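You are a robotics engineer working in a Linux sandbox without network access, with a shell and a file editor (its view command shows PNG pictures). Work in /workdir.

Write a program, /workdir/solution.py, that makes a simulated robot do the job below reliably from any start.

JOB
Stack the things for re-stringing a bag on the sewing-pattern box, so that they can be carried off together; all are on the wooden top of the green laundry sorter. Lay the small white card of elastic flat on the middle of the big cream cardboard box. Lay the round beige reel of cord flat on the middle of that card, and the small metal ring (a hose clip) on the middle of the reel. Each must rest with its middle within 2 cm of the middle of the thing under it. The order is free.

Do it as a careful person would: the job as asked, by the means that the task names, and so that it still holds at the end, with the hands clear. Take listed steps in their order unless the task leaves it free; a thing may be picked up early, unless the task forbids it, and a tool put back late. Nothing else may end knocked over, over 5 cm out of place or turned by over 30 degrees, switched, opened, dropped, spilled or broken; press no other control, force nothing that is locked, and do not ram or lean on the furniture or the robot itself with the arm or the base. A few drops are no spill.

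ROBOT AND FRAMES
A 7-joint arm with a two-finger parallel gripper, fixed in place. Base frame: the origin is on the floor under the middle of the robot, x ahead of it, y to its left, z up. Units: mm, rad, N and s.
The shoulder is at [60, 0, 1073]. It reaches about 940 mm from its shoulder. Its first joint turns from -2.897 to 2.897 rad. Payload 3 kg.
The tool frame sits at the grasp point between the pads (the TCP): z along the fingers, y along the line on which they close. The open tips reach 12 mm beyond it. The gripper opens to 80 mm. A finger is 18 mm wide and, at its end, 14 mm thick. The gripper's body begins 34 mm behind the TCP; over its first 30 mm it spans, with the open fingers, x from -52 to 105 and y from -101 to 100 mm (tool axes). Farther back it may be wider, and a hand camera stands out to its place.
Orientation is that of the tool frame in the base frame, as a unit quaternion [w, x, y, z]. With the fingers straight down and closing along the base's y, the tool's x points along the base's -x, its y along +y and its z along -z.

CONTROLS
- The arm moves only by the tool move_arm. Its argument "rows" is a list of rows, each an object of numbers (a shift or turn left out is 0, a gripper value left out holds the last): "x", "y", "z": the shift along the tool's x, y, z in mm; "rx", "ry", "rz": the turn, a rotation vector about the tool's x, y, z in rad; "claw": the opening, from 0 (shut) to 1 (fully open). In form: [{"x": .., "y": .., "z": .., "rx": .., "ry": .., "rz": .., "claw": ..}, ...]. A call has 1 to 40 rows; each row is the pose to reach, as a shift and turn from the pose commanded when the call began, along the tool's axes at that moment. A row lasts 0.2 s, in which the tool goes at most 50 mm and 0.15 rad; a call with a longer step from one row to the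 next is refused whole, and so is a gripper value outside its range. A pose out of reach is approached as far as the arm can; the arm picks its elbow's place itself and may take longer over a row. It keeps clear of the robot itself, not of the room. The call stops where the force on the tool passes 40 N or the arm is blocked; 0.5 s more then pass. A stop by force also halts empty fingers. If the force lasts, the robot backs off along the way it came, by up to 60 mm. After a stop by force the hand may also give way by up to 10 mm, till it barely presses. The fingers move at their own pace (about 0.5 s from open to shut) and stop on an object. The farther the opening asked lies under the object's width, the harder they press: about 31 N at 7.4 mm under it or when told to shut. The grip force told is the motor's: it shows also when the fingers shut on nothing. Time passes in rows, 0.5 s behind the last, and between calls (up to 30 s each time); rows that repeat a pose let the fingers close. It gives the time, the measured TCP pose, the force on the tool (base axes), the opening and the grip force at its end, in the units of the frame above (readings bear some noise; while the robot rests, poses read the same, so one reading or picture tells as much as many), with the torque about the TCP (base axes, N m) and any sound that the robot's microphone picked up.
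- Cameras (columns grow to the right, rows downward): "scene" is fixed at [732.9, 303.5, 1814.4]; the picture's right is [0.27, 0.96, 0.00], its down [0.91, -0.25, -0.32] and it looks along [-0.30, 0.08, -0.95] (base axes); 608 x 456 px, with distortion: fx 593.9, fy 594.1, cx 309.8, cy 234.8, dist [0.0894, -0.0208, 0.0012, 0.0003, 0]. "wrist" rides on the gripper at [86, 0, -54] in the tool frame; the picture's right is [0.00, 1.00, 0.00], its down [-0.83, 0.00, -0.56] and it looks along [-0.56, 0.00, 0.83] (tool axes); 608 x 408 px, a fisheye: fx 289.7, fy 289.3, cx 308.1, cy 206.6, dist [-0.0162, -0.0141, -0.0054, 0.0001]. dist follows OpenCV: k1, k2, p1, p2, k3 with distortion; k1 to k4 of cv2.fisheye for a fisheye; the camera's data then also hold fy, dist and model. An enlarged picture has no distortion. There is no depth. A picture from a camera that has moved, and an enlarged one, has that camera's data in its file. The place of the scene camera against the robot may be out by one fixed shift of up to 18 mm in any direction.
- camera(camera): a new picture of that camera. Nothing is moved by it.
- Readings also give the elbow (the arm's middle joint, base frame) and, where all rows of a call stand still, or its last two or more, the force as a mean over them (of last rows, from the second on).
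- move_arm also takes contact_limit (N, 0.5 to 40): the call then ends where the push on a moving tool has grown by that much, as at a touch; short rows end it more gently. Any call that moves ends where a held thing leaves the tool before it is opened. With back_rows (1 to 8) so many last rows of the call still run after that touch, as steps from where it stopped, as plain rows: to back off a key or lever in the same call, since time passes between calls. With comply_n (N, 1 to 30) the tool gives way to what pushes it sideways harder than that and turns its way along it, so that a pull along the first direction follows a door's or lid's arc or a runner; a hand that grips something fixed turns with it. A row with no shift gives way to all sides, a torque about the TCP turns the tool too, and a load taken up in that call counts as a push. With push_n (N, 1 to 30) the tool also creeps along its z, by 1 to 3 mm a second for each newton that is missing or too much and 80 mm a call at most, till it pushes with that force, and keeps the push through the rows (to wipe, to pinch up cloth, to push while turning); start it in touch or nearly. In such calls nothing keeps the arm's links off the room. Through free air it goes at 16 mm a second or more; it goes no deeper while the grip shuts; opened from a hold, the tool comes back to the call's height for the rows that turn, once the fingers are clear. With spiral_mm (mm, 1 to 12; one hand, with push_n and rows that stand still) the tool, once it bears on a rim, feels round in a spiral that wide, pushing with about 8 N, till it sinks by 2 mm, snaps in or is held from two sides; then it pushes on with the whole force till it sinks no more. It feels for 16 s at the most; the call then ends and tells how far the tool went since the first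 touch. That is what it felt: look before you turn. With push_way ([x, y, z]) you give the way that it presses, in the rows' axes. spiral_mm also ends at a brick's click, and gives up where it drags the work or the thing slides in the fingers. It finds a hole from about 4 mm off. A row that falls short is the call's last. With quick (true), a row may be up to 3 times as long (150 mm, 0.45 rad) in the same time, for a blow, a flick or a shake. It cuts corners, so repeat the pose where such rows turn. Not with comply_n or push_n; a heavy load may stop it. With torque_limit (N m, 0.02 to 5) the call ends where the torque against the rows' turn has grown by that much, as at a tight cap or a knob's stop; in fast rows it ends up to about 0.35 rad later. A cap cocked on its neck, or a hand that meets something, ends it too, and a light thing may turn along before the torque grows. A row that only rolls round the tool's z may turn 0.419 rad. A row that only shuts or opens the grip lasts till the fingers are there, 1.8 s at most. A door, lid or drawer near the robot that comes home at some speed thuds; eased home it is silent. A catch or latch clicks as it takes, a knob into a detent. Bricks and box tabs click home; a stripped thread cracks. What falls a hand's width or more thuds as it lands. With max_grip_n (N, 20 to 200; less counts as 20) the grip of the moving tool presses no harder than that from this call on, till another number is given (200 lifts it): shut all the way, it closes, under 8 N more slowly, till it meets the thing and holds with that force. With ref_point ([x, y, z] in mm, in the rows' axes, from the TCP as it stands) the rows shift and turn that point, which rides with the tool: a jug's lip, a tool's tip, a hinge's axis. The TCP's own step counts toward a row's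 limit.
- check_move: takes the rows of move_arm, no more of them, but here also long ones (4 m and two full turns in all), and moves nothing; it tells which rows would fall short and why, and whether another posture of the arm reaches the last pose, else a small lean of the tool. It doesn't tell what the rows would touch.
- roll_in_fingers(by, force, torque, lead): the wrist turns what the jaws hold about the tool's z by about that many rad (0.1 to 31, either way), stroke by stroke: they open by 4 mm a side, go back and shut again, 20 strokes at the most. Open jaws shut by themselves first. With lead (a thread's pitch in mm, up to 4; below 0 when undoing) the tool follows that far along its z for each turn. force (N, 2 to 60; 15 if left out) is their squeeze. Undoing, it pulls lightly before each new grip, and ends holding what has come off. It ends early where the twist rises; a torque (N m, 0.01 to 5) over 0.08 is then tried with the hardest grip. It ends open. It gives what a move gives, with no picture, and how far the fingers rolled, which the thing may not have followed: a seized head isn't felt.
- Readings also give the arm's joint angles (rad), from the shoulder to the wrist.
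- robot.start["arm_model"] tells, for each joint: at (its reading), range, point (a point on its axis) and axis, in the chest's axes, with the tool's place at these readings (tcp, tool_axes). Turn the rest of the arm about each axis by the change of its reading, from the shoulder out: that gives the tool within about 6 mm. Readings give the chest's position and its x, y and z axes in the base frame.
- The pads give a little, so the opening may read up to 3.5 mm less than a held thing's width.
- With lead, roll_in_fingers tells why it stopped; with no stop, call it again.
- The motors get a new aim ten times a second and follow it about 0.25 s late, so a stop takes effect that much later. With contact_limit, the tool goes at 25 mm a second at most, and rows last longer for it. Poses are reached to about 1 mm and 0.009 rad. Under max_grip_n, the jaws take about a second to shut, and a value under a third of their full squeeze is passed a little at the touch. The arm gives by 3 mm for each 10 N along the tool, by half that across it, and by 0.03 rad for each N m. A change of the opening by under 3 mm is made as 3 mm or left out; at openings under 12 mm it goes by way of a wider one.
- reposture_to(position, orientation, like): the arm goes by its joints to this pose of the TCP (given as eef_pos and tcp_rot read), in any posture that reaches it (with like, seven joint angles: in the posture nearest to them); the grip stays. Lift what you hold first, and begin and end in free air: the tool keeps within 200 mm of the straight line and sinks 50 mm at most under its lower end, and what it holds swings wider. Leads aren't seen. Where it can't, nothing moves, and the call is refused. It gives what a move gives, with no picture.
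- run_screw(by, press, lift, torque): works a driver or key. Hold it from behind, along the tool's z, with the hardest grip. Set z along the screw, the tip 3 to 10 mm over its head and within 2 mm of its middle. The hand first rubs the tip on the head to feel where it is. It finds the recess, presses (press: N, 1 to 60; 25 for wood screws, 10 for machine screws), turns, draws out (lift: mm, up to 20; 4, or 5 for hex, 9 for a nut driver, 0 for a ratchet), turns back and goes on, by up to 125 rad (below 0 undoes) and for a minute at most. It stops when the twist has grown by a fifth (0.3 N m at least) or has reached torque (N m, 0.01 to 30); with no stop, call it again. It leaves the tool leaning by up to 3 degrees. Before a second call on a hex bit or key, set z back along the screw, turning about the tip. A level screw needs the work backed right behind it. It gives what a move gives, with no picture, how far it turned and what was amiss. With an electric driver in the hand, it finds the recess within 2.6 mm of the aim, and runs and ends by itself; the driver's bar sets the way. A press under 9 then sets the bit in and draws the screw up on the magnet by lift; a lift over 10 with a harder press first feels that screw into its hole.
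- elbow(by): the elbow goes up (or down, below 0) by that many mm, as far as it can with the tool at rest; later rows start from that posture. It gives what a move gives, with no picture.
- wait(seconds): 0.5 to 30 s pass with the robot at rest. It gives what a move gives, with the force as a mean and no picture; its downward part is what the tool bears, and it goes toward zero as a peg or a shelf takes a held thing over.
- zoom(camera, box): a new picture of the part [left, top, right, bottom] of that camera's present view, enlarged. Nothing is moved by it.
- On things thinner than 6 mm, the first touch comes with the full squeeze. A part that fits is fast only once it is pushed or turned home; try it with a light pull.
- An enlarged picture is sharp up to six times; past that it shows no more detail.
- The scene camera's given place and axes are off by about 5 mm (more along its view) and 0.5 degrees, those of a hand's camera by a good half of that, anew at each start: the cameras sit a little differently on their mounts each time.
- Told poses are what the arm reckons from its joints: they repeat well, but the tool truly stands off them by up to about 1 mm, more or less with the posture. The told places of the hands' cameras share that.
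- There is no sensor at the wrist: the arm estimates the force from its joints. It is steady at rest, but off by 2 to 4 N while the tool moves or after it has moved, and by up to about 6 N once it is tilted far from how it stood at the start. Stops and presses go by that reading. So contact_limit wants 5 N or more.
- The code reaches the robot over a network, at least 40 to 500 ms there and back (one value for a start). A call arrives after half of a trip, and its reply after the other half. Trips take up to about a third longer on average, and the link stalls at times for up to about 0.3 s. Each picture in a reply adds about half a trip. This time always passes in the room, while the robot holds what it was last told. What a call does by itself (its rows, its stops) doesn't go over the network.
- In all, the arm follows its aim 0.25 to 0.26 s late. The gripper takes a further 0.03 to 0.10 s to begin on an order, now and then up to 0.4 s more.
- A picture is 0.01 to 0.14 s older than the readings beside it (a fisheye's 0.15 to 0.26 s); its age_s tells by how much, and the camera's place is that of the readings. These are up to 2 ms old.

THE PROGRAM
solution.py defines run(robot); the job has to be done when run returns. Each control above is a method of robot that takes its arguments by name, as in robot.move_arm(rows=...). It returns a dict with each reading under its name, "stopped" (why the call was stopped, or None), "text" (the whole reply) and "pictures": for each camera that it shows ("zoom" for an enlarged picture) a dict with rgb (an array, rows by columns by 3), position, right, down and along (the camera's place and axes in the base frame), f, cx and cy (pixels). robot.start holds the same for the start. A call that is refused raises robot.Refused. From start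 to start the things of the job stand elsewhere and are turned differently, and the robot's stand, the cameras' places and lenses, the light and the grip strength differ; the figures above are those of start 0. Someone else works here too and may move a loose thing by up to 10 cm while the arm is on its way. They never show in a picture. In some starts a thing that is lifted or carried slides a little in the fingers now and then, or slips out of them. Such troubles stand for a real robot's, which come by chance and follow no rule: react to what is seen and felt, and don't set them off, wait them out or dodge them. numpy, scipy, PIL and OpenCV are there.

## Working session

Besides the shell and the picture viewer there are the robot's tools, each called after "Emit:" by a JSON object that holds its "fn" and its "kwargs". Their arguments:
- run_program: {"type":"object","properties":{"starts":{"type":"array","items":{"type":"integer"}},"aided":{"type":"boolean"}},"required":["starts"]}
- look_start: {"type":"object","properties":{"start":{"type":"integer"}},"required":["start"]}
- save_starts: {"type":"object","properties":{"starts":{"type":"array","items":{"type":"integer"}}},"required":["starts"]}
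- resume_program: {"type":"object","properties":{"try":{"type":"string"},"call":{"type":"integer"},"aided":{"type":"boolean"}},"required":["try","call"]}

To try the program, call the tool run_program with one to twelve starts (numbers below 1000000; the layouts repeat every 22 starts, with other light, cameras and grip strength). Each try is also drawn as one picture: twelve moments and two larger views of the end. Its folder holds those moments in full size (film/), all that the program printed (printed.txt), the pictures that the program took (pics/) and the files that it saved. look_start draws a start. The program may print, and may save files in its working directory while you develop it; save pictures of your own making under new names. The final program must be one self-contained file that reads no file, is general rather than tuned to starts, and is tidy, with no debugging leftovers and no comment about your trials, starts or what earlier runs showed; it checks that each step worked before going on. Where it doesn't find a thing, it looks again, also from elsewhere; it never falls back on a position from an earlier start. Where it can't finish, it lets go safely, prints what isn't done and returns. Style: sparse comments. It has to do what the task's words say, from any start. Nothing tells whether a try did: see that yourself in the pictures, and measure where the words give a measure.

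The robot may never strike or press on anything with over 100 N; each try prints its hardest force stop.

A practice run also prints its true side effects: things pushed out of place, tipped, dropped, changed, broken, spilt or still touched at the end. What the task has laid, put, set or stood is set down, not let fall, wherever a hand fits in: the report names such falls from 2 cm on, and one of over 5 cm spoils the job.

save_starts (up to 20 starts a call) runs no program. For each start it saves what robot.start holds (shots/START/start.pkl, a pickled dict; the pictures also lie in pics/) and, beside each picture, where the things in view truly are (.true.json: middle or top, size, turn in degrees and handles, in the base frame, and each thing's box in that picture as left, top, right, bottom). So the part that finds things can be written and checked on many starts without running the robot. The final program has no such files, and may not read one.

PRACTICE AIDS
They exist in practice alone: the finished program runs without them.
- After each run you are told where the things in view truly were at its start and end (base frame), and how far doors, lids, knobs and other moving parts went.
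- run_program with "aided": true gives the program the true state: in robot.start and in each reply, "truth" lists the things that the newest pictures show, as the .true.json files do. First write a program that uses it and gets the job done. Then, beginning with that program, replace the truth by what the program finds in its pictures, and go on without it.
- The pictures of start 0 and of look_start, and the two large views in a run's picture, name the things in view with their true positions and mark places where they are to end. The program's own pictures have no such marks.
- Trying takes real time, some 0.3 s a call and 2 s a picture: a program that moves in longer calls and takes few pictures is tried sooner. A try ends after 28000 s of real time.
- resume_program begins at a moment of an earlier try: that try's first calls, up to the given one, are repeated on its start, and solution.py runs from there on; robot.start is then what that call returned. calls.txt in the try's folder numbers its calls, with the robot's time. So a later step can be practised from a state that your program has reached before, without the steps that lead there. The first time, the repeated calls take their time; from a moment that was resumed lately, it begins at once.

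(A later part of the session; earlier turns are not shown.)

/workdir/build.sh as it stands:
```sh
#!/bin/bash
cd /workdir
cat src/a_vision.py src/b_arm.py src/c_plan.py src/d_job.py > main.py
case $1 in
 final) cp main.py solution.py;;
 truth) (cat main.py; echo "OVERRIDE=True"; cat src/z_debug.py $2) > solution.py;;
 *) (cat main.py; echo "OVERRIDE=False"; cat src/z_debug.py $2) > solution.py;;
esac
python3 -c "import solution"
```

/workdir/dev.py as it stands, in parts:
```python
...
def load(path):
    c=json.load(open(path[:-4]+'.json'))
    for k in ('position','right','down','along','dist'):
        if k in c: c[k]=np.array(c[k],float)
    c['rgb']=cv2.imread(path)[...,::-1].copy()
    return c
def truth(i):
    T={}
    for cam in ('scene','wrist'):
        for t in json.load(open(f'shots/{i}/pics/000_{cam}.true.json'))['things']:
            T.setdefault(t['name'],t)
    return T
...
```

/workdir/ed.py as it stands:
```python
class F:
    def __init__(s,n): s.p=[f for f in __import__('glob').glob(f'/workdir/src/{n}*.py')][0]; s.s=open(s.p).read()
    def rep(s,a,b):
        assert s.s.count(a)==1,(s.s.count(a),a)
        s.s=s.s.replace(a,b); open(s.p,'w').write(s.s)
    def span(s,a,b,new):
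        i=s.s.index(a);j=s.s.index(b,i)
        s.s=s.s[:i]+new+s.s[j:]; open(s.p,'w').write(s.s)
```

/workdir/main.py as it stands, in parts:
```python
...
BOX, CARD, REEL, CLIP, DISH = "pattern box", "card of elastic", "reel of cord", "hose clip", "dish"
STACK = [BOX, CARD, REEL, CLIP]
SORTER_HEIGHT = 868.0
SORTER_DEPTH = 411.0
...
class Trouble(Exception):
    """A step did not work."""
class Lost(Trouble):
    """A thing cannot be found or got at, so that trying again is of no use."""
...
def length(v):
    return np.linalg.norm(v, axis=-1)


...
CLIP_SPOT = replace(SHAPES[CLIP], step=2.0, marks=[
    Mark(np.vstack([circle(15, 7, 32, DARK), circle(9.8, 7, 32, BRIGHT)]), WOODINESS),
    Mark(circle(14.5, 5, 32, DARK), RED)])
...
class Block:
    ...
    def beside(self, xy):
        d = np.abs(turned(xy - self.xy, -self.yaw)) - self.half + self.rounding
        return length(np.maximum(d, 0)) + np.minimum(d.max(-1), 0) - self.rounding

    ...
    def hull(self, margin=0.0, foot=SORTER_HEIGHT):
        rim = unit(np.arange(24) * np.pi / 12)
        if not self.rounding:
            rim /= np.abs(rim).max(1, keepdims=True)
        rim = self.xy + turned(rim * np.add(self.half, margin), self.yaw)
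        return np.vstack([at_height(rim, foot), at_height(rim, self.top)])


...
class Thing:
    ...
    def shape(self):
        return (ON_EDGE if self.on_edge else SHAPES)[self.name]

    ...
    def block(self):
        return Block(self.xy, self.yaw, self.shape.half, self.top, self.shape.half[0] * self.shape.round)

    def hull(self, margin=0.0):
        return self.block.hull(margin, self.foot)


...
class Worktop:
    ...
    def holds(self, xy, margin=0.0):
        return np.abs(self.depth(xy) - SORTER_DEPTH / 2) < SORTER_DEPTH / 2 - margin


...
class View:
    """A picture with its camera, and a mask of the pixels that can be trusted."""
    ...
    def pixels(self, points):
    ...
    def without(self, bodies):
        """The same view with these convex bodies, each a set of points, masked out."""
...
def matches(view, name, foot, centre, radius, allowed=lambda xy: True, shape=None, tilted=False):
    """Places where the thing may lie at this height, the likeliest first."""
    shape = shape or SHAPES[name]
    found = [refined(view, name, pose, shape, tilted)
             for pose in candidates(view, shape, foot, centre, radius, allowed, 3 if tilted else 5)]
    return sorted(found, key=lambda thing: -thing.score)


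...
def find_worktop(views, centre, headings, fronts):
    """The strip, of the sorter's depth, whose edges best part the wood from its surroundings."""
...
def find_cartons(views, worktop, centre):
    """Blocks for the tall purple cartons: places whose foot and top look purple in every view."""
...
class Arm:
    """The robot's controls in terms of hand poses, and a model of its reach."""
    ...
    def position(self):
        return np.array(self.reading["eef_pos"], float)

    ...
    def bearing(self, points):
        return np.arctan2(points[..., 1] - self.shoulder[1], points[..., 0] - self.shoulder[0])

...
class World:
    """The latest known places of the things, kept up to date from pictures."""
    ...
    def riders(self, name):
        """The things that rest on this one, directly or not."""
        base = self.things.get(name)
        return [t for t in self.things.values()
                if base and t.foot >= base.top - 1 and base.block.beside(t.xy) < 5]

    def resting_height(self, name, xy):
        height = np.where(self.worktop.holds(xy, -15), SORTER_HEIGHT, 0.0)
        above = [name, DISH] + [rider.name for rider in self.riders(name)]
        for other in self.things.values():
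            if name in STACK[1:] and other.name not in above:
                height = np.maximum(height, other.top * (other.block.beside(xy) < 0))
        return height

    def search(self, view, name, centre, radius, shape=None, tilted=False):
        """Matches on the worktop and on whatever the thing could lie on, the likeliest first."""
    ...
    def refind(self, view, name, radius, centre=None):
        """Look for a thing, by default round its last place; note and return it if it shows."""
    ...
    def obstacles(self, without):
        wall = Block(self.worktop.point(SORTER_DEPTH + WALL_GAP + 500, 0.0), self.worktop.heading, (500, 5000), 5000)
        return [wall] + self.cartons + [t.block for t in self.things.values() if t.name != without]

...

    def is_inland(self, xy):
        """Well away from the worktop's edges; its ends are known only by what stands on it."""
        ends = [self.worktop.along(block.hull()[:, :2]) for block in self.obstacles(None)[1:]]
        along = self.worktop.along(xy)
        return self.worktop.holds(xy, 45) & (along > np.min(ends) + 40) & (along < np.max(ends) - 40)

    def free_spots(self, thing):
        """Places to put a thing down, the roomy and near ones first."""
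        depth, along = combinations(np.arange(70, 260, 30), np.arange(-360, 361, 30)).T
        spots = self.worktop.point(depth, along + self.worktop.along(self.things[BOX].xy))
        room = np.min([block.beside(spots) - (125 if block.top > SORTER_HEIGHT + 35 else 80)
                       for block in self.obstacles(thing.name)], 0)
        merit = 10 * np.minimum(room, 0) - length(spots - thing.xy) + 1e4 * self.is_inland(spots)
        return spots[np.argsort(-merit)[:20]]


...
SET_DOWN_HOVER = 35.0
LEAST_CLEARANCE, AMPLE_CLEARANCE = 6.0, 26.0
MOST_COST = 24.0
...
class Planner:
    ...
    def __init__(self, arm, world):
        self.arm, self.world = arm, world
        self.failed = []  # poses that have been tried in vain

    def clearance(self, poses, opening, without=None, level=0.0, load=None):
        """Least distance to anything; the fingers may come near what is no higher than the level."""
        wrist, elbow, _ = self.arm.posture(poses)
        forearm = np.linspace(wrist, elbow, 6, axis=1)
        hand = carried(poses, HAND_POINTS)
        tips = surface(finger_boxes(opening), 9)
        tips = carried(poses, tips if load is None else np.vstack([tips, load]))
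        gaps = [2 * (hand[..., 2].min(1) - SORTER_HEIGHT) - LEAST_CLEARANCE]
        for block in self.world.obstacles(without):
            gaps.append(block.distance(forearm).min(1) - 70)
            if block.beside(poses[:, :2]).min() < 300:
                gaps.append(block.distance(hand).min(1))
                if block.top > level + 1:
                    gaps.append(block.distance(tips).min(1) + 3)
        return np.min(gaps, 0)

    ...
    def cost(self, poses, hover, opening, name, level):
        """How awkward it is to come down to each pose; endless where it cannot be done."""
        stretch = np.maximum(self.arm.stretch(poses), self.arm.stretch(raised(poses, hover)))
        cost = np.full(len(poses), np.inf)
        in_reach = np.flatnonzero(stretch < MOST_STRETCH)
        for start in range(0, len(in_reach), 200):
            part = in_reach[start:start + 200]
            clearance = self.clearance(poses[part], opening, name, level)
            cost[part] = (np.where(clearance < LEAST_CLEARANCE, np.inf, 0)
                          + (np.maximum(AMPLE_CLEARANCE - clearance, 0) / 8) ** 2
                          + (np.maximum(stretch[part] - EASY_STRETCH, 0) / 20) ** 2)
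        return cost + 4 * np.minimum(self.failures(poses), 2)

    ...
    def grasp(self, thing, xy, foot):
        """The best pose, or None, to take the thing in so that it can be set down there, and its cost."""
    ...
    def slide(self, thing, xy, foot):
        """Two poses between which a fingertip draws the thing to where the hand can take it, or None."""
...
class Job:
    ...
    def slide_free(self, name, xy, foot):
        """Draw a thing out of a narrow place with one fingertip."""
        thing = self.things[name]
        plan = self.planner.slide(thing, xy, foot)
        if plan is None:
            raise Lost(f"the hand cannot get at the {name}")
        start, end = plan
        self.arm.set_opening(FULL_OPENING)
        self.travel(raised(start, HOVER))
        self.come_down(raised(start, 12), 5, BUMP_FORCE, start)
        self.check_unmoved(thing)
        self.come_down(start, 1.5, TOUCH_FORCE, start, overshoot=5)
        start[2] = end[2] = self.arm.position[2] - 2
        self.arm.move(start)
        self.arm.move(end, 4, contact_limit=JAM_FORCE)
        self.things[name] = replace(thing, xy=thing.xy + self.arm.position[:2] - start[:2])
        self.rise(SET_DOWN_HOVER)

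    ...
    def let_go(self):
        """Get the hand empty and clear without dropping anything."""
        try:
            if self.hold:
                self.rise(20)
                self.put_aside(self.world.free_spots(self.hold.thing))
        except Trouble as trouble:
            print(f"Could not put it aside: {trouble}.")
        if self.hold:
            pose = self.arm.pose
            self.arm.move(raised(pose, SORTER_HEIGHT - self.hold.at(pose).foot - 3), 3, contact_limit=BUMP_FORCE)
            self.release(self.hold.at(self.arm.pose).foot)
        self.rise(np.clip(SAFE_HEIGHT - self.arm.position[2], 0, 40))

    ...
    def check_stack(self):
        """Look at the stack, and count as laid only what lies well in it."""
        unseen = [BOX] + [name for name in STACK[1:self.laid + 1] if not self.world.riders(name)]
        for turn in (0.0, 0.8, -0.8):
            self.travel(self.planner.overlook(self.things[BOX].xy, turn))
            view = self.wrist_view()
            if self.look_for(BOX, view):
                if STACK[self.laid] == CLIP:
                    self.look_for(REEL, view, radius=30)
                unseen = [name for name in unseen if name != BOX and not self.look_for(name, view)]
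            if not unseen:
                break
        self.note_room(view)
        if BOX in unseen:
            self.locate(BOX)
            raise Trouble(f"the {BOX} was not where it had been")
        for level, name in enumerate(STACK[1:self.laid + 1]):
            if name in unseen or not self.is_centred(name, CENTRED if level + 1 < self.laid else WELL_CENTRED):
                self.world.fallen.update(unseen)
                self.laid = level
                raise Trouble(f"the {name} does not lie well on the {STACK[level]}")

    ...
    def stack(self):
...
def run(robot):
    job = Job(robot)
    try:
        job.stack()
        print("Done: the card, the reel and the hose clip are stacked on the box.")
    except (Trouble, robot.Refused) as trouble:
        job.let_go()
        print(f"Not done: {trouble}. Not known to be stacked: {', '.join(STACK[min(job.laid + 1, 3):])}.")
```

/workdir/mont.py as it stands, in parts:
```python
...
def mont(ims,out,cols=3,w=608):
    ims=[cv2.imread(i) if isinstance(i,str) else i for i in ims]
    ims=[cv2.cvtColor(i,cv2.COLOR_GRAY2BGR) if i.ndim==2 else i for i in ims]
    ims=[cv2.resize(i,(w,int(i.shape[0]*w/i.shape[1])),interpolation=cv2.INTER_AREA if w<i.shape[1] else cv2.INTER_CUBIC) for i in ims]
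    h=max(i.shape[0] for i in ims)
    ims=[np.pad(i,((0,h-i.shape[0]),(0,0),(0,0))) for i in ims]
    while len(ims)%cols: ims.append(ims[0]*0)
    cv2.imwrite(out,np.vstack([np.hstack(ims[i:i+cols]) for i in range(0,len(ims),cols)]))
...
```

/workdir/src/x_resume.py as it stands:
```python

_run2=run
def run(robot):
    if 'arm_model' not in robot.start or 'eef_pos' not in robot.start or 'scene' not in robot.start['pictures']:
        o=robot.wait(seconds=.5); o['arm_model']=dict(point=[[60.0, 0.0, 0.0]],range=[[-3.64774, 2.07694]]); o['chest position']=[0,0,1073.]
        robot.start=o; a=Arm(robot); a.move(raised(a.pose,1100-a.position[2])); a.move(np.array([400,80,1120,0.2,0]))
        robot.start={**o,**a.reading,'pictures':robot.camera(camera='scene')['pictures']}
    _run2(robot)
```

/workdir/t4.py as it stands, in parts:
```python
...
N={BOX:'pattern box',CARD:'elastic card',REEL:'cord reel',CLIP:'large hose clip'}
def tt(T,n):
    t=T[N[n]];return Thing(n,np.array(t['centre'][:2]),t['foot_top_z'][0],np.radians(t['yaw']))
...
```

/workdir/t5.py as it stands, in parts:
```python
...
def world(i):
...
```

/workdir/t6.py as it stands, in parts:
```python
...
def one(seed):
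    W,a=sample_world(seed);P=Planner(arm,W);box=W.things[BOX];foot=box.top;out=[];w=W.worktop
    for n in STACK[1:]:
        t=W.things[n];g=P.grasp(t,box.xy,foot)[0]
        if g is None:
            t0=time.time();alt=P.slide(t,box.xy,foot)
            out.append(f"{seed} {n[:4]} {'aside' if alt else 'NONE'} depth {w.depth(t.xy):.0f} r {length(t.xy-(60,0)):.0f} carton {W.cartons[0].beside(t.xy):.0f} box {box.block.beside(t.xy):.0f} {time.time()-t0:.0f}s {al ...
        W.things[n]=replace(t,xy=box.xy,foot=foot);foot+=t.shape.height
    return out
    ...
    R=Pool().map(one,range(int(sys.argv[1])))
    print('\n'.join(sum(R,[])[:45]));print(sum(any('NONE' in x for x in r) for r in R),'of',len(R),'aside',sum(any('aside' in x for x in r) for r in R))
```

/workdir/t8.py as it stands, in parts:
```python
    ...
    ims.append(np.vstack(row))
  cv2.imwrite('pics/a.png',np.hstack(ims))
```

```bash
cd /workdir && python3 - <<'E'
from ed import F
f=F('c_')
f.rep("LEAST_CLEARANCE, AMPLE_CLEARANCE = 6.0, 26.0","TIGHT_CLEARANCE, USUAL_CLEARANCE, AMPLE_CLEARANCE = 1.0, 6.0, 26.0")
f.rep('''        self.failed = []  # poses''','''        self.least_clearance = USUAL_CLEARANCE
        self.failed = []  # poses''')
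f.rep("- SORTER_HEIGHT) - LEAST_CLEARANCE]","- SORTER_HEIGHT) - USUAL_CLEARANCE]")
f.rep("clearance < LEAST_CLEARANCE,","clearance < self.least_clearance,")
f.span("    def is_inland(","    def free_spots(",'''    def is_inland(self, xy):
        """Well away from the worktop's edges; its ends are known only by what stands on it."""
        top = self.worktop
        spans = [top.along(block.hull()[:, :2] - self.things[BOX].xy) for block in self.obstacles(None)[1:]]
        near_sides = [np.clip(0, span.min(), span.max()) for span in spans]
        along = top.along(xy - self.things[BOX].xy)
        return top.holds(xy, 45) & (along > min(near_sides) - 70) & (along < max(near_sides) + 70)

''')
f.rep('''    def resting_height(self''','''    def is_covered(self, name):
        base = self.things[name]
        return any(t.top > base.top and base.block.beside(t.xy) < t.shape.half[0] for t in self.things.values())

    def resting_height(self''')
f=F('d_')
f.rep("if not self.world.riders(name)]","if not self.world.is_covered(name)]")
f.rep('''        if plan is None:
            raise Lost(f"the hand cannot get at the {name}")
''','''        if plan is None and self.planner.least_clearance == TIGHT_CLEARANCE:
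            raise Lost(f"the hand cannot get at the {name}")
        if plan is None:
            self.planner.least_clearance = TIGHT_CLEARANCE
            raise Trouble(f"the {name} lies in a tight place")
''')
f.rep('''            except Trouble as trouble:
                print(f"Trying again''','''            except (Trouble, self.robot.Refused) as trouble:
                print(f"Trying again''')
f.span("def run(robot):","\0" if 0 else "        print(f\"Not done",'''def run(robot):
    job = Job(robot)
    try:
        job.stack()
        print("Done: the card, the reel and the hose clip are stacked on the box.")
    except (Trouble, robot.Refused) as trouble:
        job.let_go()
        pending = STACK[job.laid + 1:] or [CLIP]
''')
f.rep("{', '.join(STACK[min(job.laid + 1, 3):])}","{', '.join(pending)}")
s=open('t6.py').read()
s=s.replace("t0=time.time();alt=P.slide(t,box.xy,foot)\n","t0=time.time();alt=P.slide(t,box.xy,foot);tight=''\n            if not alt:\n                P.least_clearance=TIGHT_CLEARANCE;tight='TIGHT';g=P.grasp(t,box.xy,foot)[0];alt=(g,g) if g is not None else P.slide(t,box.xy,foot)\n").replace('{seed} {n[:4]} ','{seed} {n[:4]} {tight} ').replace("sum(R,[])[:45]","[x for x in sum(R,[]) if 'TIGHT' in x]")
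open('t6.py','w').write(s)
E
./build.sh dev src/x_resume.py; time python3 t6.py 300
```

```text
81 hose TIGHT NONE depth 347 r 773 carton 59 box 80 7s None
84 reel TIGHT aside depth 352 r 849 carton 128 box 87 8s (array([175., -20.]), array([-26., -15.]))
191 hose TIGHT NONE depth 356 r 745 carton 208 box 84 9s None
259 hose TIGHT aside depth 366 r 821 carton 409 box 72 5s (array([45., 20.]), array([-75. , 129.9]))
271 hose TIGHT aside depth 270 r 866 carton 508 box 71 4s (array([235., -20.]), array([  -0., -150.]))
277 hose TIGHT aside depth 374 r 773 carton 379 box 94 8s (array([35., 30.]), array([-15.,  26.]))
286 card TIGHT aside depth 369 r 812 carton 205 box 118 5s (array([45., 25.]), array([0., 0.]))
2 of 300 aside 41
real	6m3.825s
user	9m52.694s
sys	0m56.120s
```

Emit:
{"fn": "resume_program", "kwargs": {"try": "005_start7", "call": 31, "aided": true}}

```text
start 7: the program ran to its end; ended at 292 s after 124 calls; force stops 0; side effects: none; picture: runs/020_start7/film.png
truly, at the start (base frame, mm): elastic card middle [398.0, 505.0, 873.0], turned 45.0 degrees; pattern box middle [516.0, 631.0, 903.0], turned 145.0 degrees; cord reel middle [369.0, 750.0, 878.0], turned 169.0 degrees; large hose clip middle [681.0, 498.0, 872.0], turned -108.0 degrees; colour catcher box middle [765.0, 327.0, 948.0], turned -45.0 degrees; colour catcher box middle [859.0, 239.0, 948.0], turned -42.0 degrees
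truly, at the end (base frame, mm): elastic card middle [555.0, 576.0, 943.0], turned 45.0 degrees; pattern box middle [554.0, 575.0, 903.0], turned 144.0 degrees; cord reel middle [555.0, 577.0, 958.0], turned 170.0 degrees; large hose clip middle [554.0, 577.0, 972.0], turned -109.0 degrees; sorter middle drawer middle [513.0, 442.0, 751.0], slid to 0.0 (shut 0.0, open 257.0); colour catcher box middle [765.0, 327.0, 948.0], turned -45.0 degrees; colour catcher box middle [806.0, 366.0, 948.0], turned -43.0 degrees; coin middle [227.0, 807.0, 877.0], turned 155.0 degrees
truly, parts that move: sorter left drawer slides from 0 (shut) to 257 (open) mm: 0 at the start, 0 to 0 on the way, 0 at the end; sorter middle drawer slides from 0 (shut) to 257 (open) mm: 0 at the start, 0 to 0 on the way, 0 at the end; sorter right drawer slides from 0 (shut) to 257 (open) mm: 0 at the start, 0 to 0 on the way, 0 at the end
slide hose clip [678.8 498.7]
Trying again: the hose clip lies in a tight place.
slide hose clip [678.1 499. ]
Trying again: the hose clip does not show where it was.
slide hose clip [678.6 499. ]
moved 88 hose clip [629.0, 447.0, 872.0] -108.0 tilt 0
moved 89 hose clip [577.0, 394.0, 872.0] -109.0 tilt 0
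slid to [573.4 393.2]
Done: the card, the reel and the hose clip are stacked on the box.
```

```bash
cd /workdir && ./build.sh dev
```

```text
(no output)
```

Emit:
{"fn": "run_program", "kwargs": {"starts": [44,45,46,47,48,49,50], "aided": true}}

```text
start 44: the program ran to its end; ended at 151 s after 78 calls; force stops 0; side effects: none; picture: runs/021_start44/film.png
truly, at the start (base frame, mm): elastic card middle [583.0, 233.0, 873.0], turned 45.0 degrees; pattern box middle [457.0, 445.0, 903.0], turned -146.0 degrees; cord reel middle [493.0, 665.0, 878.0], turned 22.0 degrees; large hose clip middle [683.0, 228.0, 872.0], turned 28.0 degrees
truly, at the end (base frame, mm): elastic card middle [458.0, 445.0, 943.0], turned 45.0 degrees; pattern box middle [457.0, 446.0, 903.0], turned -146.0 degrees; cord reel middle [458.0, 445.0, 958.0], turned 21.0 degrees; large hose clip middle [457.0, 444.0, 972.0], turned 40.0 degrees; coin middle [337.0, 697.0, 877.0], turned 155.0 degrees; coin middle [299.0, 687.0, 877.0], turned 75.0 degrees; door key middle [315.0, 703.0, 880.0], turned 105.0 degrees; sorter middle drawer middle [583.0, 371.0, 751.0], slid to 0.0 (shut 0.0, open 257.0); trinket dish middle [315.0, 703.0, 880.0], turned 75.0 degrees; coin middle [304.0, 723.0, 879.0], turned 114.0 degrees; sorter left drawer middle [319.0, 636.0, 751.0], slid to 0.0 (shut 0.0, open 257.0); colour catcher box middle [836.0, 257.0, 948.0], turned -45.0 degrees
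truly, parts that move: sorter middle drawer slides from 0 (shut) to 257 (open) mm: 0 at the start, 0 to 0 on the way, 0 at the end; sorter left drawer slides from 0 (shut) to 257 (open) mm: 0 at the start, 0 to 0 on the way, 0 at the end; sorter right drawer slides from 0 (shut) to 257 (open) mm: 0 at the start, 0 to 0 on the way, 0 at the end
Done: the card, the reel and the hose clip are stacked on the box.

start 45: the program ran to its end; ended at 169 s after 87 calls; force stops 0; side effects: none; picture: runs/021_start45/film.png
truly, at the start (base frame, mm): elastic card middle [681.0, 45.0, 873.0], turned 45.0 degrees; pattern box middle [559.0, 346.0, 903.0], turned -128.0 degrees; cord reel middle [481.0, 604.0, 878.0], turned -98.0 degrees; large hose clip middle [616.0, 145.0, 872.0], turned 134.0 degrees
truly, at the end (base frame, mm): elastic card middle [560.0, 346.0, 943.0], turned 45.0 degrees; pattern box middle [559.0, 346.0, 903.0], turned -128.0 degrees; cord reel middle [560.0, 347.0, 958.0], turned -99.0 degrees; large hose clip middle [560.0, 347.0, 972.0], turned 135.0 degrees; coin middle [359.0, 534.0, 877.0], turned 155.0 degrees; door key middle [337.0, 540.0, 880.0], turned 105.0 degrees; trinket dish middle [337.0, 540.0, 880.0], turned 75.0 degrees; coin middle [320.0, 523.0, 877.0], turned 75.0 degrees; coin middle [326.0, 559.0, 879.0], turned 114.0 degrees; colour catcher box middle [871.0, 80.0, 948.0], turned -45.0 degrees; colour catcher box middle [912.0, 119.0, 948.0], turned -43.0 degrees
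truly, parts that move: sorter middle drawer slides from 0 (shut) to 257 (open) mm: 0 at the start, 0 to 0 on the way, 0 at the end; sorter left drawer slides from 0 (shut) to 257 (open) mm: 0 at the start, 0 to 0 on the way, 0 at the end; sorter right drawer slides from 0 (shut) to 257 (open) mm: 0 at the start, 0 to 0 on the way, 0 at the end
moved 35 cord reel [425.0, 613.0, 878.0] -99.0 tilt 0
Trying again: the reel of cord does not show where it was.
Done: the card, the reel and the hose clip are stacked on the box.

start 46: the program ran to its end; ended at 148 s after 78 calls; force stops 0; side effects: none; picture: runs/021_start46/film.png
truly, at the start (base frame, mm): elastic card middle [426.0, 402.0, 873.0], turned 45.0 degrees; pattern box middle [656.0, 467.0, 903.0], turned 68.0 degrees; cord reel middle [360.0, 531.0, 878.0], turned 146.0 degrees; large hose clip middle [713.0, 211.0, 872.0], turned 106.0 degrees; colour catcher box middle [800.0, 292.0, 948.0], turned -45.0 degrees
truly, at the end (base frame, mm): elastic card middle [657.0, 466.0, 943.0], turned 46.0 degrees; pattern box middle [656.0, 467.0, 903.0], turned 68.0 degrees; cord reel middle [655.0, 463.0, 958.0], turned 146.0 degrees; large hose clip middle [654.0, 463.0, 972.0], turned 139.0 degrees; colour catcher box middle [800.0, 292.0, 948.0], turned -45.0 degrees; colour catcher box middle [842.0, 331.0, 948.0], turned -43.0 degrees; colour catcher box middle [895.0, 204.0, 948.0], turned -42.0 degrees; colour catcher box middle [935.0, 240.0, 948.0], turned -47.0 degrees
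truly, parts that move: sorter middle drawer slides from 0 (shut) to 257 (open) mm: 0 at the start, 0 to 0 on the way, 0 at the end; sorter left drawer slides from 0 (shut) to 257 (open) mm: 0 at the start, 0 to 0 on the way, 0 at the end; sorter right drawer slides from 0 (shut) to 257 (open) mm: 0 at the start, 0 to 0 on the way, 0 at the end
Done: the card, the reel and the hose clip are stacked on the box.

start 47: the program ran to its end; ended at 182 s after 94 calls; force stops 0; side effects: none; picture: runs/021_start47/film.png
truly, at the start (base frame, mm): elastic card middle [576.0, 301.0, 873.0], turned 45.0 degrees; pattern box middle [508.0, 639.0, 903.0], turned 96.0 degrees; cord reel middle [334.0, 494.0, 878.0], turned -133.0 degrees; large hose clip middle [762.0, 486.0, 872.0], turned 82.0 degrees; sorter middle drawer middle [583.0, 371.0, 751.0], slid to 0.0 (shut 0.0, open 257.0); coin middle [258.0, 727.0, 877.0], turned 75.0 degrees; coin middle [297.0, 737.0, 877.0], turned 155.0 degrees; door key middle [275.0, 743.0, 880.0], turned 105.0 degrees; trinket dish middle [275.0, 743.0, 880.0], turned 75.0 degrees; sorter left drawer middle [319.0, 636.0, 751.0], slid to 0.0 (shut 0.0, open 257.0)
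truly, at the end (base frame, mm): elastic card middle [508.0, 638.0, 943.0], turned 96.0 degrees; pattern box middle [508.0, 638.0, 903.0], turned 96.0 degrees; cord reel middle [508.0, 638.0, 958.0], turned -132.0 degrees; large hose clip middle [509.0, 639.0, 972.0], turned 77.0 degrees; coin middle [297.0, 737.0, 877.0], turned 155.0 degrees; door key middle [275.0, 743.0, 880.0], turned 105.0 degrees; trinket dish middle [275.0, 743.0, 880.0], turned 75.0 degrees; coin middle [258.0, 727.0, 877.0], turned 75.0 degrees; coin middle [264.0, 763.0, 879.0], turned 114.0 degrees; sorter left drawer middle [319.0, 636.0, 751.0], slid to 0.0 (shut 0.0, open 257.0); sorter middle drawer middle [583.0, 371.0, 751.0], slid to 0.0 (shut 0.0, open 257.0)
truly, parts that move: sorter middle drawer slides from 0 (shut) to 257 (open) mm: 0 at the start, 0 to 0 on the way, 0 at the end; sorter left drawer slides from 0 (shut) to 257 (open) mm: 0 at the start, 0 to 0 on the way, 0 at the end; sorter right drawer slides from 0 (shut) to 257 (open) mm: 0 at the start, 0 to 0 on the way, 0 at the end
Trying again: the card of elastic is not in the fingers.
Done: the card, the reel and the hose clip are stacked on the box.

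start 48: the program ran to its end; ended at 172 s after 92 calls; force stops 0; side effects: none; picture: runs/021_start48/film.png
truly, at the start (base frame, mm): elastic card middle [603.0, 189.0, 873.0], turned 45.0 degrees; pattern box middle [525.0, 531.0, 903.0], turned -151.0 degrees; cord reel middle [431.0, 667.0, 878.0], turned 132.0 degrees; large hose clip middle [656.0, 242.0, 872.0], turned 14.0 degrees; colour catcher box middle [730.0, 292.0, 948.0], turned -45.0 degrees; colour catcher box middle [824.0, 204.0, 948.0], turned -42.0 degrees; colour catcher box middle [771.0, 331.0, 948.0], turned -43.0 degrees; colour catcher box middle [864.0, 240.0, 948.0], turned -47.0 degrees; sorter right drawer middle [742.0, 142.0, 751.0], slid to 0.0 (shut 0.0, open 257.0)
truly, at the end (base frame, mm): elastic card middle [526.0, 531.0, 943.0], turned 44.0 degrees; pattern box middle [526.0, 531.0, 903.0], turned -151.0 degrees; cord reel middle [525.0, 530.0, 958.0], turned 132.0 degrees; large hose clip middle [524.0, 530.0, 972.0], turned 14.0 degrees; colour catcher box middle [730.0, 292.0, 948.0], turned -45.0 degrees; coin middle [285.0, 679.0, 877.0], turned 155.0 degrees; colour catcher box middle [771.0, 331.0, 948.0], turned -43.0 degrees; door key middle [263.0, 685.0, 880.0], turned 105.0 degrees; trinket dish middle [263.0, 684.0, 880.0], turned 75.0 degrees; coin middle [246.0, 668.0, 877.0], turned 75.0 degrees; coin middle [252.0, 704.0, 879.0], turned 114.0 degrees
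truly, parts that move: sorter right drawer slides from 0 (shut) to 257 (open) mm: 0 at the start, 0 to 0 on the way, 0 at the end; sorter middle drawer slides from 0 (shut) to 257 (open) mm: 0 at the start, 0 to 0 on the way, 0 at the end
moved 13 stic card [532.0, 243.0, 873.0] 44.0 tilt 0
Trying again: the card of elastic does not show where it was.
Done: the card, the reel and the hose clip are stacked on the box.

start 49: the program ran to its end; ended at 150 s after 87 calls; force stops 0; side effects: none; picture: runs/021_start49/film.png
truly, at the start (base frame, mm): elastic card middle [728.0, 288.0, 873.0], turned 45.0 degrees; pattern box middle [587.0, 660.0, 903.0], turned 40.0 degrees; cord reel middle [481.0, 455.0, 878.0], turned 96.0 degrees; large hose clip middle [636.0, 487.0, 872.0], turned 27.0 degrees
truly, at the end (base frame, mm): elastic card middle [589.0, 659.0, 943.0], turned 45.0 degrees; pattern box middle [587.0, 660.0, 903.0], turned 40.0 degrees; cord reel middle [589.0, 661.0, 958.0], turned 95.0 degrees; large hose clip middle [588.0, 660.0, 972.0], turned -32.0 degrees; coin middle [329.0, 726.0, 877.0], turned 155.0 degrees; door key middle [308.0, 732.0, 880.0], turned 105.0 degrees; trinket dish middle [308.0, 732.0, 880.0], turned 75.0 degrees; coin middle [291.0, 716.0, 877.0], turned 75.0 degrees; coin middle [296.0, 752.0, 879.0], turned 114.0 degrees; colour catcher box middle [836.0, 327.0, 948.0], turned -45.0 degrees; colour catcher box middle [877.0, 366.0, 948.0], turned -43.0 degrees
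truly, parts that move: sorter middle drawer slides from 0 (shut) to 257 (open) mm: 0 at the start, 0 to 0 on the way, 0 at the end; sorter left drawer slides from 0 (shut) to 257 (open) mm: 0 at the start, 0 to 0 on the way, 0 at the end; sorter right drawer slides from 0 (shut) to 257 (open) mm: 0 at the start, 0 to 0 on the way, 0 at the end
Trying again: the card of elastic does not show where it was.
Done: the card, the reel and the hose clip are stacked on the box.

start 50: the program ran to its end; ended at 148 s after 80 calls; force stops 0; side effects: none; picture: runs/021_start50/film.png
truly, at the start (base frame, mm): elastic card middle [722.0, 356.0, 873.0], turned 45.0 degrees; pattern box middle [492.0, 482.0, 903.0], turned 139.0 degrees; cord reel middle [331.0, 426.0, 878.0], turned 130.0 degrees; large hose clip middle [617.0, 194.0, 872.0], turned 39.0 degrees; sorter middle drawer middle [548.0, 336.0, 751.0], slid to 0.0 (shut 0.0, open 257.0); colour catcher box middle [800.0, 221.0, 948.0], turned -45.0 degrees
truly, at the end (base frame, mm): elastic card middle [494.0, 484.0, 943.0], turned 55.0 degrees; pattern box middle [492.0, 482.0, 903.0], turned 139.0 degrees; cord reel middle [495.0, 484.0, 958.0], turned 130.0 degrees; large hose clip middle [494.0, 482.0, 972.0], turned 45.0 degrees; coin middle [283.0, 609.0, 877.0], turned 155.0 degrees; door key middle [261.0, 615.0, 880.0], turned 105.0 degrees; trinket dish middle [261.0, 614.0, 880.0], turned 75.0 degrees; coin middle [244.0, 598.0, 877.0], turned 75.0 degrees; coin middle [250.0, 634.0, 879.0], turned 114.0 degrees; colour catcher box middle [800.0, 221.0, 948.0], turned -45.0 degrees; colour catcher box middle [842.0, 260.0, 948.0], turned -43.0 degrees
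truly, parts that move: sorter middle drawer slides from 0 (shut) to 257 (open) mm: 0 at the start, 0 to 0 on the way, 0 at the end; sorter left drawer slides from 0 (shut) to 257 (open) mm: 0 at the start, 0 to 0 on the way, 0 at the end; sorter right drawer slides from 0 (shut) to 257 (open) mm: 0 at the start, 0 to 0 on the way, 0 at the end
Done: the card, the reel and the hose clip are stacked on the box.
```

Emit:
{"fn": "save_starts", "kwargs": {"starts": [66,67,68,69,70,71,72,73,74,75,76,77,88,89,90,91,92,93,94,95]}}

```text
shots/66: start.pkl, pics/000_scene.true.json, pics/000_wrist.true.json
shots/67: start.pkl, pics/000_scene.true.json, pics/000_wrist.true.json
shots/68: start.pkl, pics/000_scene.true.json, pics/000_wrist.true.json
shots/69: start.pkl, pics/000_scene.true.json, pics/000_wrist.true.json
shots/70: start.pkl, pics/000_scene.true.json, pics/000_wrist.true.json
shots/71: start.pkl, pics/000_scene.true.json, pics/000_wrist.true.json
shots/72: start.pkl, pics/000_scene.true.json, pics/000_wrist.true.json
shots/73: start.pkl, pics/000_scene.true.json, pics/000_wrist.true.json
shots/74: start.pkl, pics/000_scene.true.json, pics/000_wrist.true.json
shots/75: start.pkl, pics/000_scene.true.json, pics/000_wrist.true.json
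shots/76: start.pkl, pics/000_scene.true.json, pics/000_wrist.true.json
shots/77: start.pkl, pics/000_scene.true.json, pics/000_wrist.true.json
shots/88: start.pkl, pics/000_scene.true.json, pics/000_wrist.true.json
shots/89: start.pkl, pics/000_scene.true.json, pics/000_wrist.true.json
shots/90: start.pkl, pics/000_scene.true.json, pics/000_wrist.true.json
shots/91: start.pkl, pics/000_scene.true.json, pics/000_wrist.true.json
shots/92: start.pkl, pics/000_scene.true.json, pics/000_wrist.true.json
shots/93: start.pkl, pics/000_scene.true.json, pics/000_wrist.true.json
shots/94: start.pkl, pics/000_scene.true.json, pics/000_wrist.true.json
shots/95: start.pkl, pics/000_scene.true.json, pics/000_wrist.true.json
```

Emit:
{"fn": "save_starts", "kwargs": {"starts": [96,97,98,99,110,111,112,113,114,115,116,117,118,119,120,121,132,133,134,135]}}

```text
shots/96: start.pkl, pics/000_scene.true.json, pics/000_wrist.true.json
shots/97: start.pkl, pics/000_scene.true.json, pics/000_wrist.true.json
shots/98: start.pkl, pics/000_scene.true.json, pics/000_wrist.true.json
shots/99: start.pkl, pics/000_scene.true.json, pics/000_wrist.true.json
shots/110: start.pkl, pics/000_scene.true.json, pics/000_wrist.true.json
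shots/111: start.pkl, pics/000_scene.true.json, pics/000_wrist.true.json
shots/112: start.pkl, pics/000_scene.true.json, pics/000_wrist.true.json
shots/113: start.pkl, pics/000_scene.true.json, pics/000_wrist.true.json
shots/114: start.pkl, pics/000_scene.true.json, pics/000_wrist.true.json
shots/115: start.pkl, pics/000_scene.true.json, pics/000_wrist.true.json
shots/116: start.pkl, pics/000_scene.true.json, pics/000_wrist.true.json
shots/117: start.pkl, pics/000_scene.true.json, pics/000_wrist.true.json
shots/118: start.pkl, pics/000_scene.true.json, pics/000_wrist.true.json
shots/119: start.pkl, pics/000_scene.true.json, pics/000_wrist.true.json
shots/120: start.pkl, pics/000_scene.true.json, pics/000_wrist.true.json
shots/121: start.pkl, pics/000_scene.true.json, pics/000_wrist.true.json
shots/132: start.pkl, pics/000_scene.true.json, pics/000_wrist.true.json
shots/133: start.pkl, pics/000_scene.true.json, pics/000_wrist.true.json
shots/134: start.pkl, pics/000_scene.true.json, pics/000_wrist.true.json
shots/135: start.pkl, pics/000_scene.true.json, pics/000_wrist.true.json
```

```bash
cd /workdir && cat > t12.py <<'E'
from replay import *
import pickle
def one(i):
    s=pickle.load(open(f'shots/{i}/start.pkl','rb'));T=truth(i)
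    view=View(s['pictures']['scene']);W=World()
    aim=view.position+view.axes[2]*(SORTER_HEIGHT-view.position[2])/view.axes[2,2]
    f=matches(view,BOX,SORTER_HEIGHT,aim[:2],650);box=W.things[BOX]=f[0]
    class R: start=s
    arm=Arm(R)
    W.worktop=find_worktop([view],box.xy,arm.bearing(box.xy)+np.radians(np.arange(-80,80,.5)),np.arange(-SORTER_DEPTH,0))
    W.cartons=find_cartons([view],W.worktop,box.xy)
    m=f'{i} L{i%22} box {box.score:.2f}/{length(box.xy-tt(T,BOX).xy):.0f} top {np.degrees(W.worktop.heading):.0f} {W.worktop.front:.0f} c{len(W.cartons)} '
    for n in (DISH,CARD,REEL):
        r=W.refind(view.without([t.hull() for t in W.things.values()]),n,700,box.xy)
        k=N.get(n,'trinket dish')
        m+=f"{n[:4]} "+(f"{r.score:.2f}/{length(r.xy-T[k]['centre'][:2]) if k in T else -1:.0f} " if r else f'NONE{int(k in T)} ')
    S=W.search(view.without([t.hull() for t in W.things.values()]),CLIP,box.xy,700,CLIP_SPOT)
    m+='clip '+str([j for j,x in enumerate(S) if N[CLIP] in T and length(x.xy-tt(T,CLIP).xy)<35][:1])
    return m+f' rgb {np.median(view.rgb,(0,1))}'
print('\n'.join(Pool(2).map(one,sorted(int(x) for x in os.listdir('shots') if int(x)>60))))
E
time python3 t12.py
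```

```text
66 L0 box 0.22/11 top 45 535 c1 dish 0.43/13 card 0.20/9 reel 0.38/12 clip [0] rgb [167. 135.  96.]
67 L1 box 0.22/13 top 45 419 c1 dish NONE1 card 0.21/16 reel 0.37/12 clip [0] rgb [182. 152. 108.]
68 L2 box 0.20/3 top 45 538 c1 dish 0.43/5 card 0.19/2 reel 0.37/3 clip [0] rgb [164. 138. 101.]
69 L3 box 0.22/4 top 45 537 c1 dish 0.43/-1 card 0.21/284 reel 0.38/5 clip [0] rgb [154. 122.  82.]
70 L4 box 0.22/13 top 45 493 c1 dish 0.43/-1 card 0.20/7 reel 0.38/16 clip [0] rgb [152. 125.  89.]
71 L5 box 0.22/7 top 45 588 c1 dish 0.43/-1 card 0.20/14 reel 0.37/10 clip [0] rgb [120. 103.  71.]
72 L6 box 0.21/21 top 45 472 c1 dish 0.43/27 card 0.19/18 reel 0.36/24 clip [0] rgb [136. 129. 107.]
73 L7 box 0.22/22 top 45 556 c1 dish 0.44/19 card 0.20/22 reel 0.39/20 clip [0] rgb [132. 105.  73.]
74 L8 box 0.22/8 top 45 591 c1 dish NONE0 card 0.21/6 reel 0.39/11 clip [0] rgb [112.  98.  74.]
75 L9 box 0.21/11 top 45 497 c1 dish 0.43/-1 card 0.19/7 reel 0.37/12 clip [0] rgb [131. 111.  82.]
76 L10 box 0.21/18 top 45 523 c1 dish 0.43/-1 card 0.20/15 reel 0.37/18 clip [0] rgb [136. 115.  84.]
77 L11 box 0.22/17 top 44 503 c1 dish 0.23/-1 card 0.21/18 reel 0.37/17 clip [0] rgb [160. 131.  87.]
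88 L0 box 0.22/6 top 45 532 c0 dish 0.43/4 card 0.20/8 reel 0.39/4 clip [0] rgb [145. 124.  91.]
89 L1 box 0.21/1 top 45 439 c1 dish 0.43/-1 card 0.19/359 reel 0.35/2 clip [0] rgb [110. 105.  86.]
90 L2 box 0.22/9 top 45 529 c1 dish 0.43/-1 card 0.19/12 reel 0.38/12 clip [0] rgb [130. 111.  81.]
91 L3 box 0.22/14 top 45 525 c1 dish NONE1 card 0.20/15 reel 0.37/14 clip [0] rgb [151. 123.  85.]
92 L4 box 0.21/8 top 45 493 c1 dish 0.43/-1 card 0.19/13 reel 0.37/7 clip [0] rgb [151. 127.  91.]
93 L5 box 0.21/20 top 45 583 c1 dish 0.43/26 card 0.20/13 reel 0.39/18 clip [0] rgb [162. 142.  98.]
94 L6 box 0.22/7 top 45 489 c1 dish NONE1 card 0.20/7 reel 0.39/6 clip [0] rgb [134. 112.  83.]
95 L7 box 0.22/5 top 45 543 c1 dish 0.44/-1 card 0.20/5 reel 0.40/5 clip [0] rgb [131. 109.  82.]
96 L8 box 0.22/6 top 45 591 c1 dish NONE0 card 0.20/7 reel 0.39/6 clip [0] rgb [136. 120.  95.]
97 L9 box 0.16/9 top 45 493 c1 dish 0.43/9 card 0.19/8 reel 0.36/9 clip [0] rgb [136. 111.  79.]
98 L10 box 0.21/24 top 45 561 c0 dish 0.43/-1 card 0.21/25 reel 0.37/27 clip [0] rgb [147. 126.  87.]
99 L11 box 0.22/14 top 45 487 c1 dish 0.43/-1 card 0.18/17 reel 0.37/14 clip [0] rgb [163. 143. 107.]
110 L0 box 0.22/16 top 45 548 c1 dish 0.43/-1 card 0.21/14 reel 0.39/21 clip [0] rgb [146. 122.  81.]
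111 L1 box 0.21/9 top 45 447 c1 dish 0.43/-1 card 0.19/9 reel 0.38/11 clip [0] rgb [141. 123.  88.]
112 L2 box 0.22/9 top 45 528 c1 dish 0.43/-1 card 0.20/8 reel 0.36/7 clip [0] rgb [140. 122.  88.]
113 L3 box 0.21/8 top 45 535 c1 dish 0.43/-1 card 0.18/6 reel 0.36/10 clip [0] rgb [152. 132.  96.]
114 L4 box 0.22/13 top 45 473 c1 dish 0.43/17 card 0.21/16 reel 0.37/14 clip [0] rgb [150. 121.  82.]
115 L5 box 0.20/3 top 44 586 c1 dish 0.44/4 card 0.21/9 reel 0.39/3 clip [0] rgb [174. 139.  94.]
116 L6 box 0.22/9 top 45 480 c0 dish 0.43/-1 card 0.21/11 reel 0.37/12 clip [0] rgb [155. 137. 101.]
117 L7 box 0.20/8 top 44 527 c0 dish 0.43/15 card 0.20/12 reel 0.39/11 clip [0] rgb [154. 129.  96.]
118 L8 box 0.22/7 top 45 593 c1 dish 0.43/6 card 0.20/10 reel 0.37/5 clip [0] rgb [134. 113.  83.]
119 L9 box 0.21/14 top 45 475 c2 dish 0.43/-1 card 0.18/18 reel 0.35/14 clip [0] rgb [151. 127.  89.]
120 L10 box 0.22/15 top 44 544 c1 dish 0.43/-1 card 0.19/17 reel 0.39/16 clip [0] rgb [147. 127.  90.]
121 L11 box 0.21/7 top 45 480 c1 dish 0.43/-1 card 0.18/5 reel 0.36/5 clip [0] rgb [145. 127.  92.]
132 L0 box 0.08/1 top 45 539 c1 dish 0.43/-1 card NONE1 reel 0.37/3 clip [0] rgb [158. 132.  93.]
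133 L1 box 0.20/17 top 45 453 c1 dish 0.42/25 card 0.20/12 reel 0.36/24 clip [0] rgb [147. 129.  92.]
134 L2 box 0.22/3 top 45 535 c1 dish 0.43/-1 card 0.18/6 reel 0.37/6 clip [0] rgb [115.  99.  77.]
135 L3 box 0.22/17 top 45 522 c1 dish 0.43/-1 card 0.19/21 reel 0.36/19 clip [0] rgb [153. 136. 100.]
real	2m7.128s
user	3m55.660s
sys	0m10.016s
```

```bash
cd /workdir && cat > t13.py <<'E'
from replay import *
import pickle
ims=[]
for i in (69,89,132,98):
    s=pickle.load(open(f'shots/{i}/start.pkl','rb'));T=truth(i)
    view=View(s['pictures']['scene']);W=World()
    box=W.things[BOX]=matches(view,BOX,SORTER_HEIGHT,tt(T,BOX).xy,60)[0]
    W.worktop=find_worktop([view],box.xy,np.radians(np.arange(30,60,.5)),np.arange(-SORTER_DEPTH,0))
    W.cartons=find_cartons([view],W.worktop,box.xy)
    W.refind(view,DISH,700,box.xy)
    im=s['pictures']['scene']['rgb'][...,::-1].copy()
    for c in W.search(view.without([t.hull() for t in W.things.values()]),CARD,box.xy,700)[:3]:
        p=view.pixels(c.hull()[24:]).astype(np.int32);cv2.polylines(im,[p],True,(0,255,0),1);cv2.putText(im,f'{c.score:.2f}',tuple(p[0].tolist()),0,.5,(0,0,255),2)
    ims.append(im)
mont(ims,'pics/a.png',2,608)
E
python3 t13.py
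```

```text
(no output)
```

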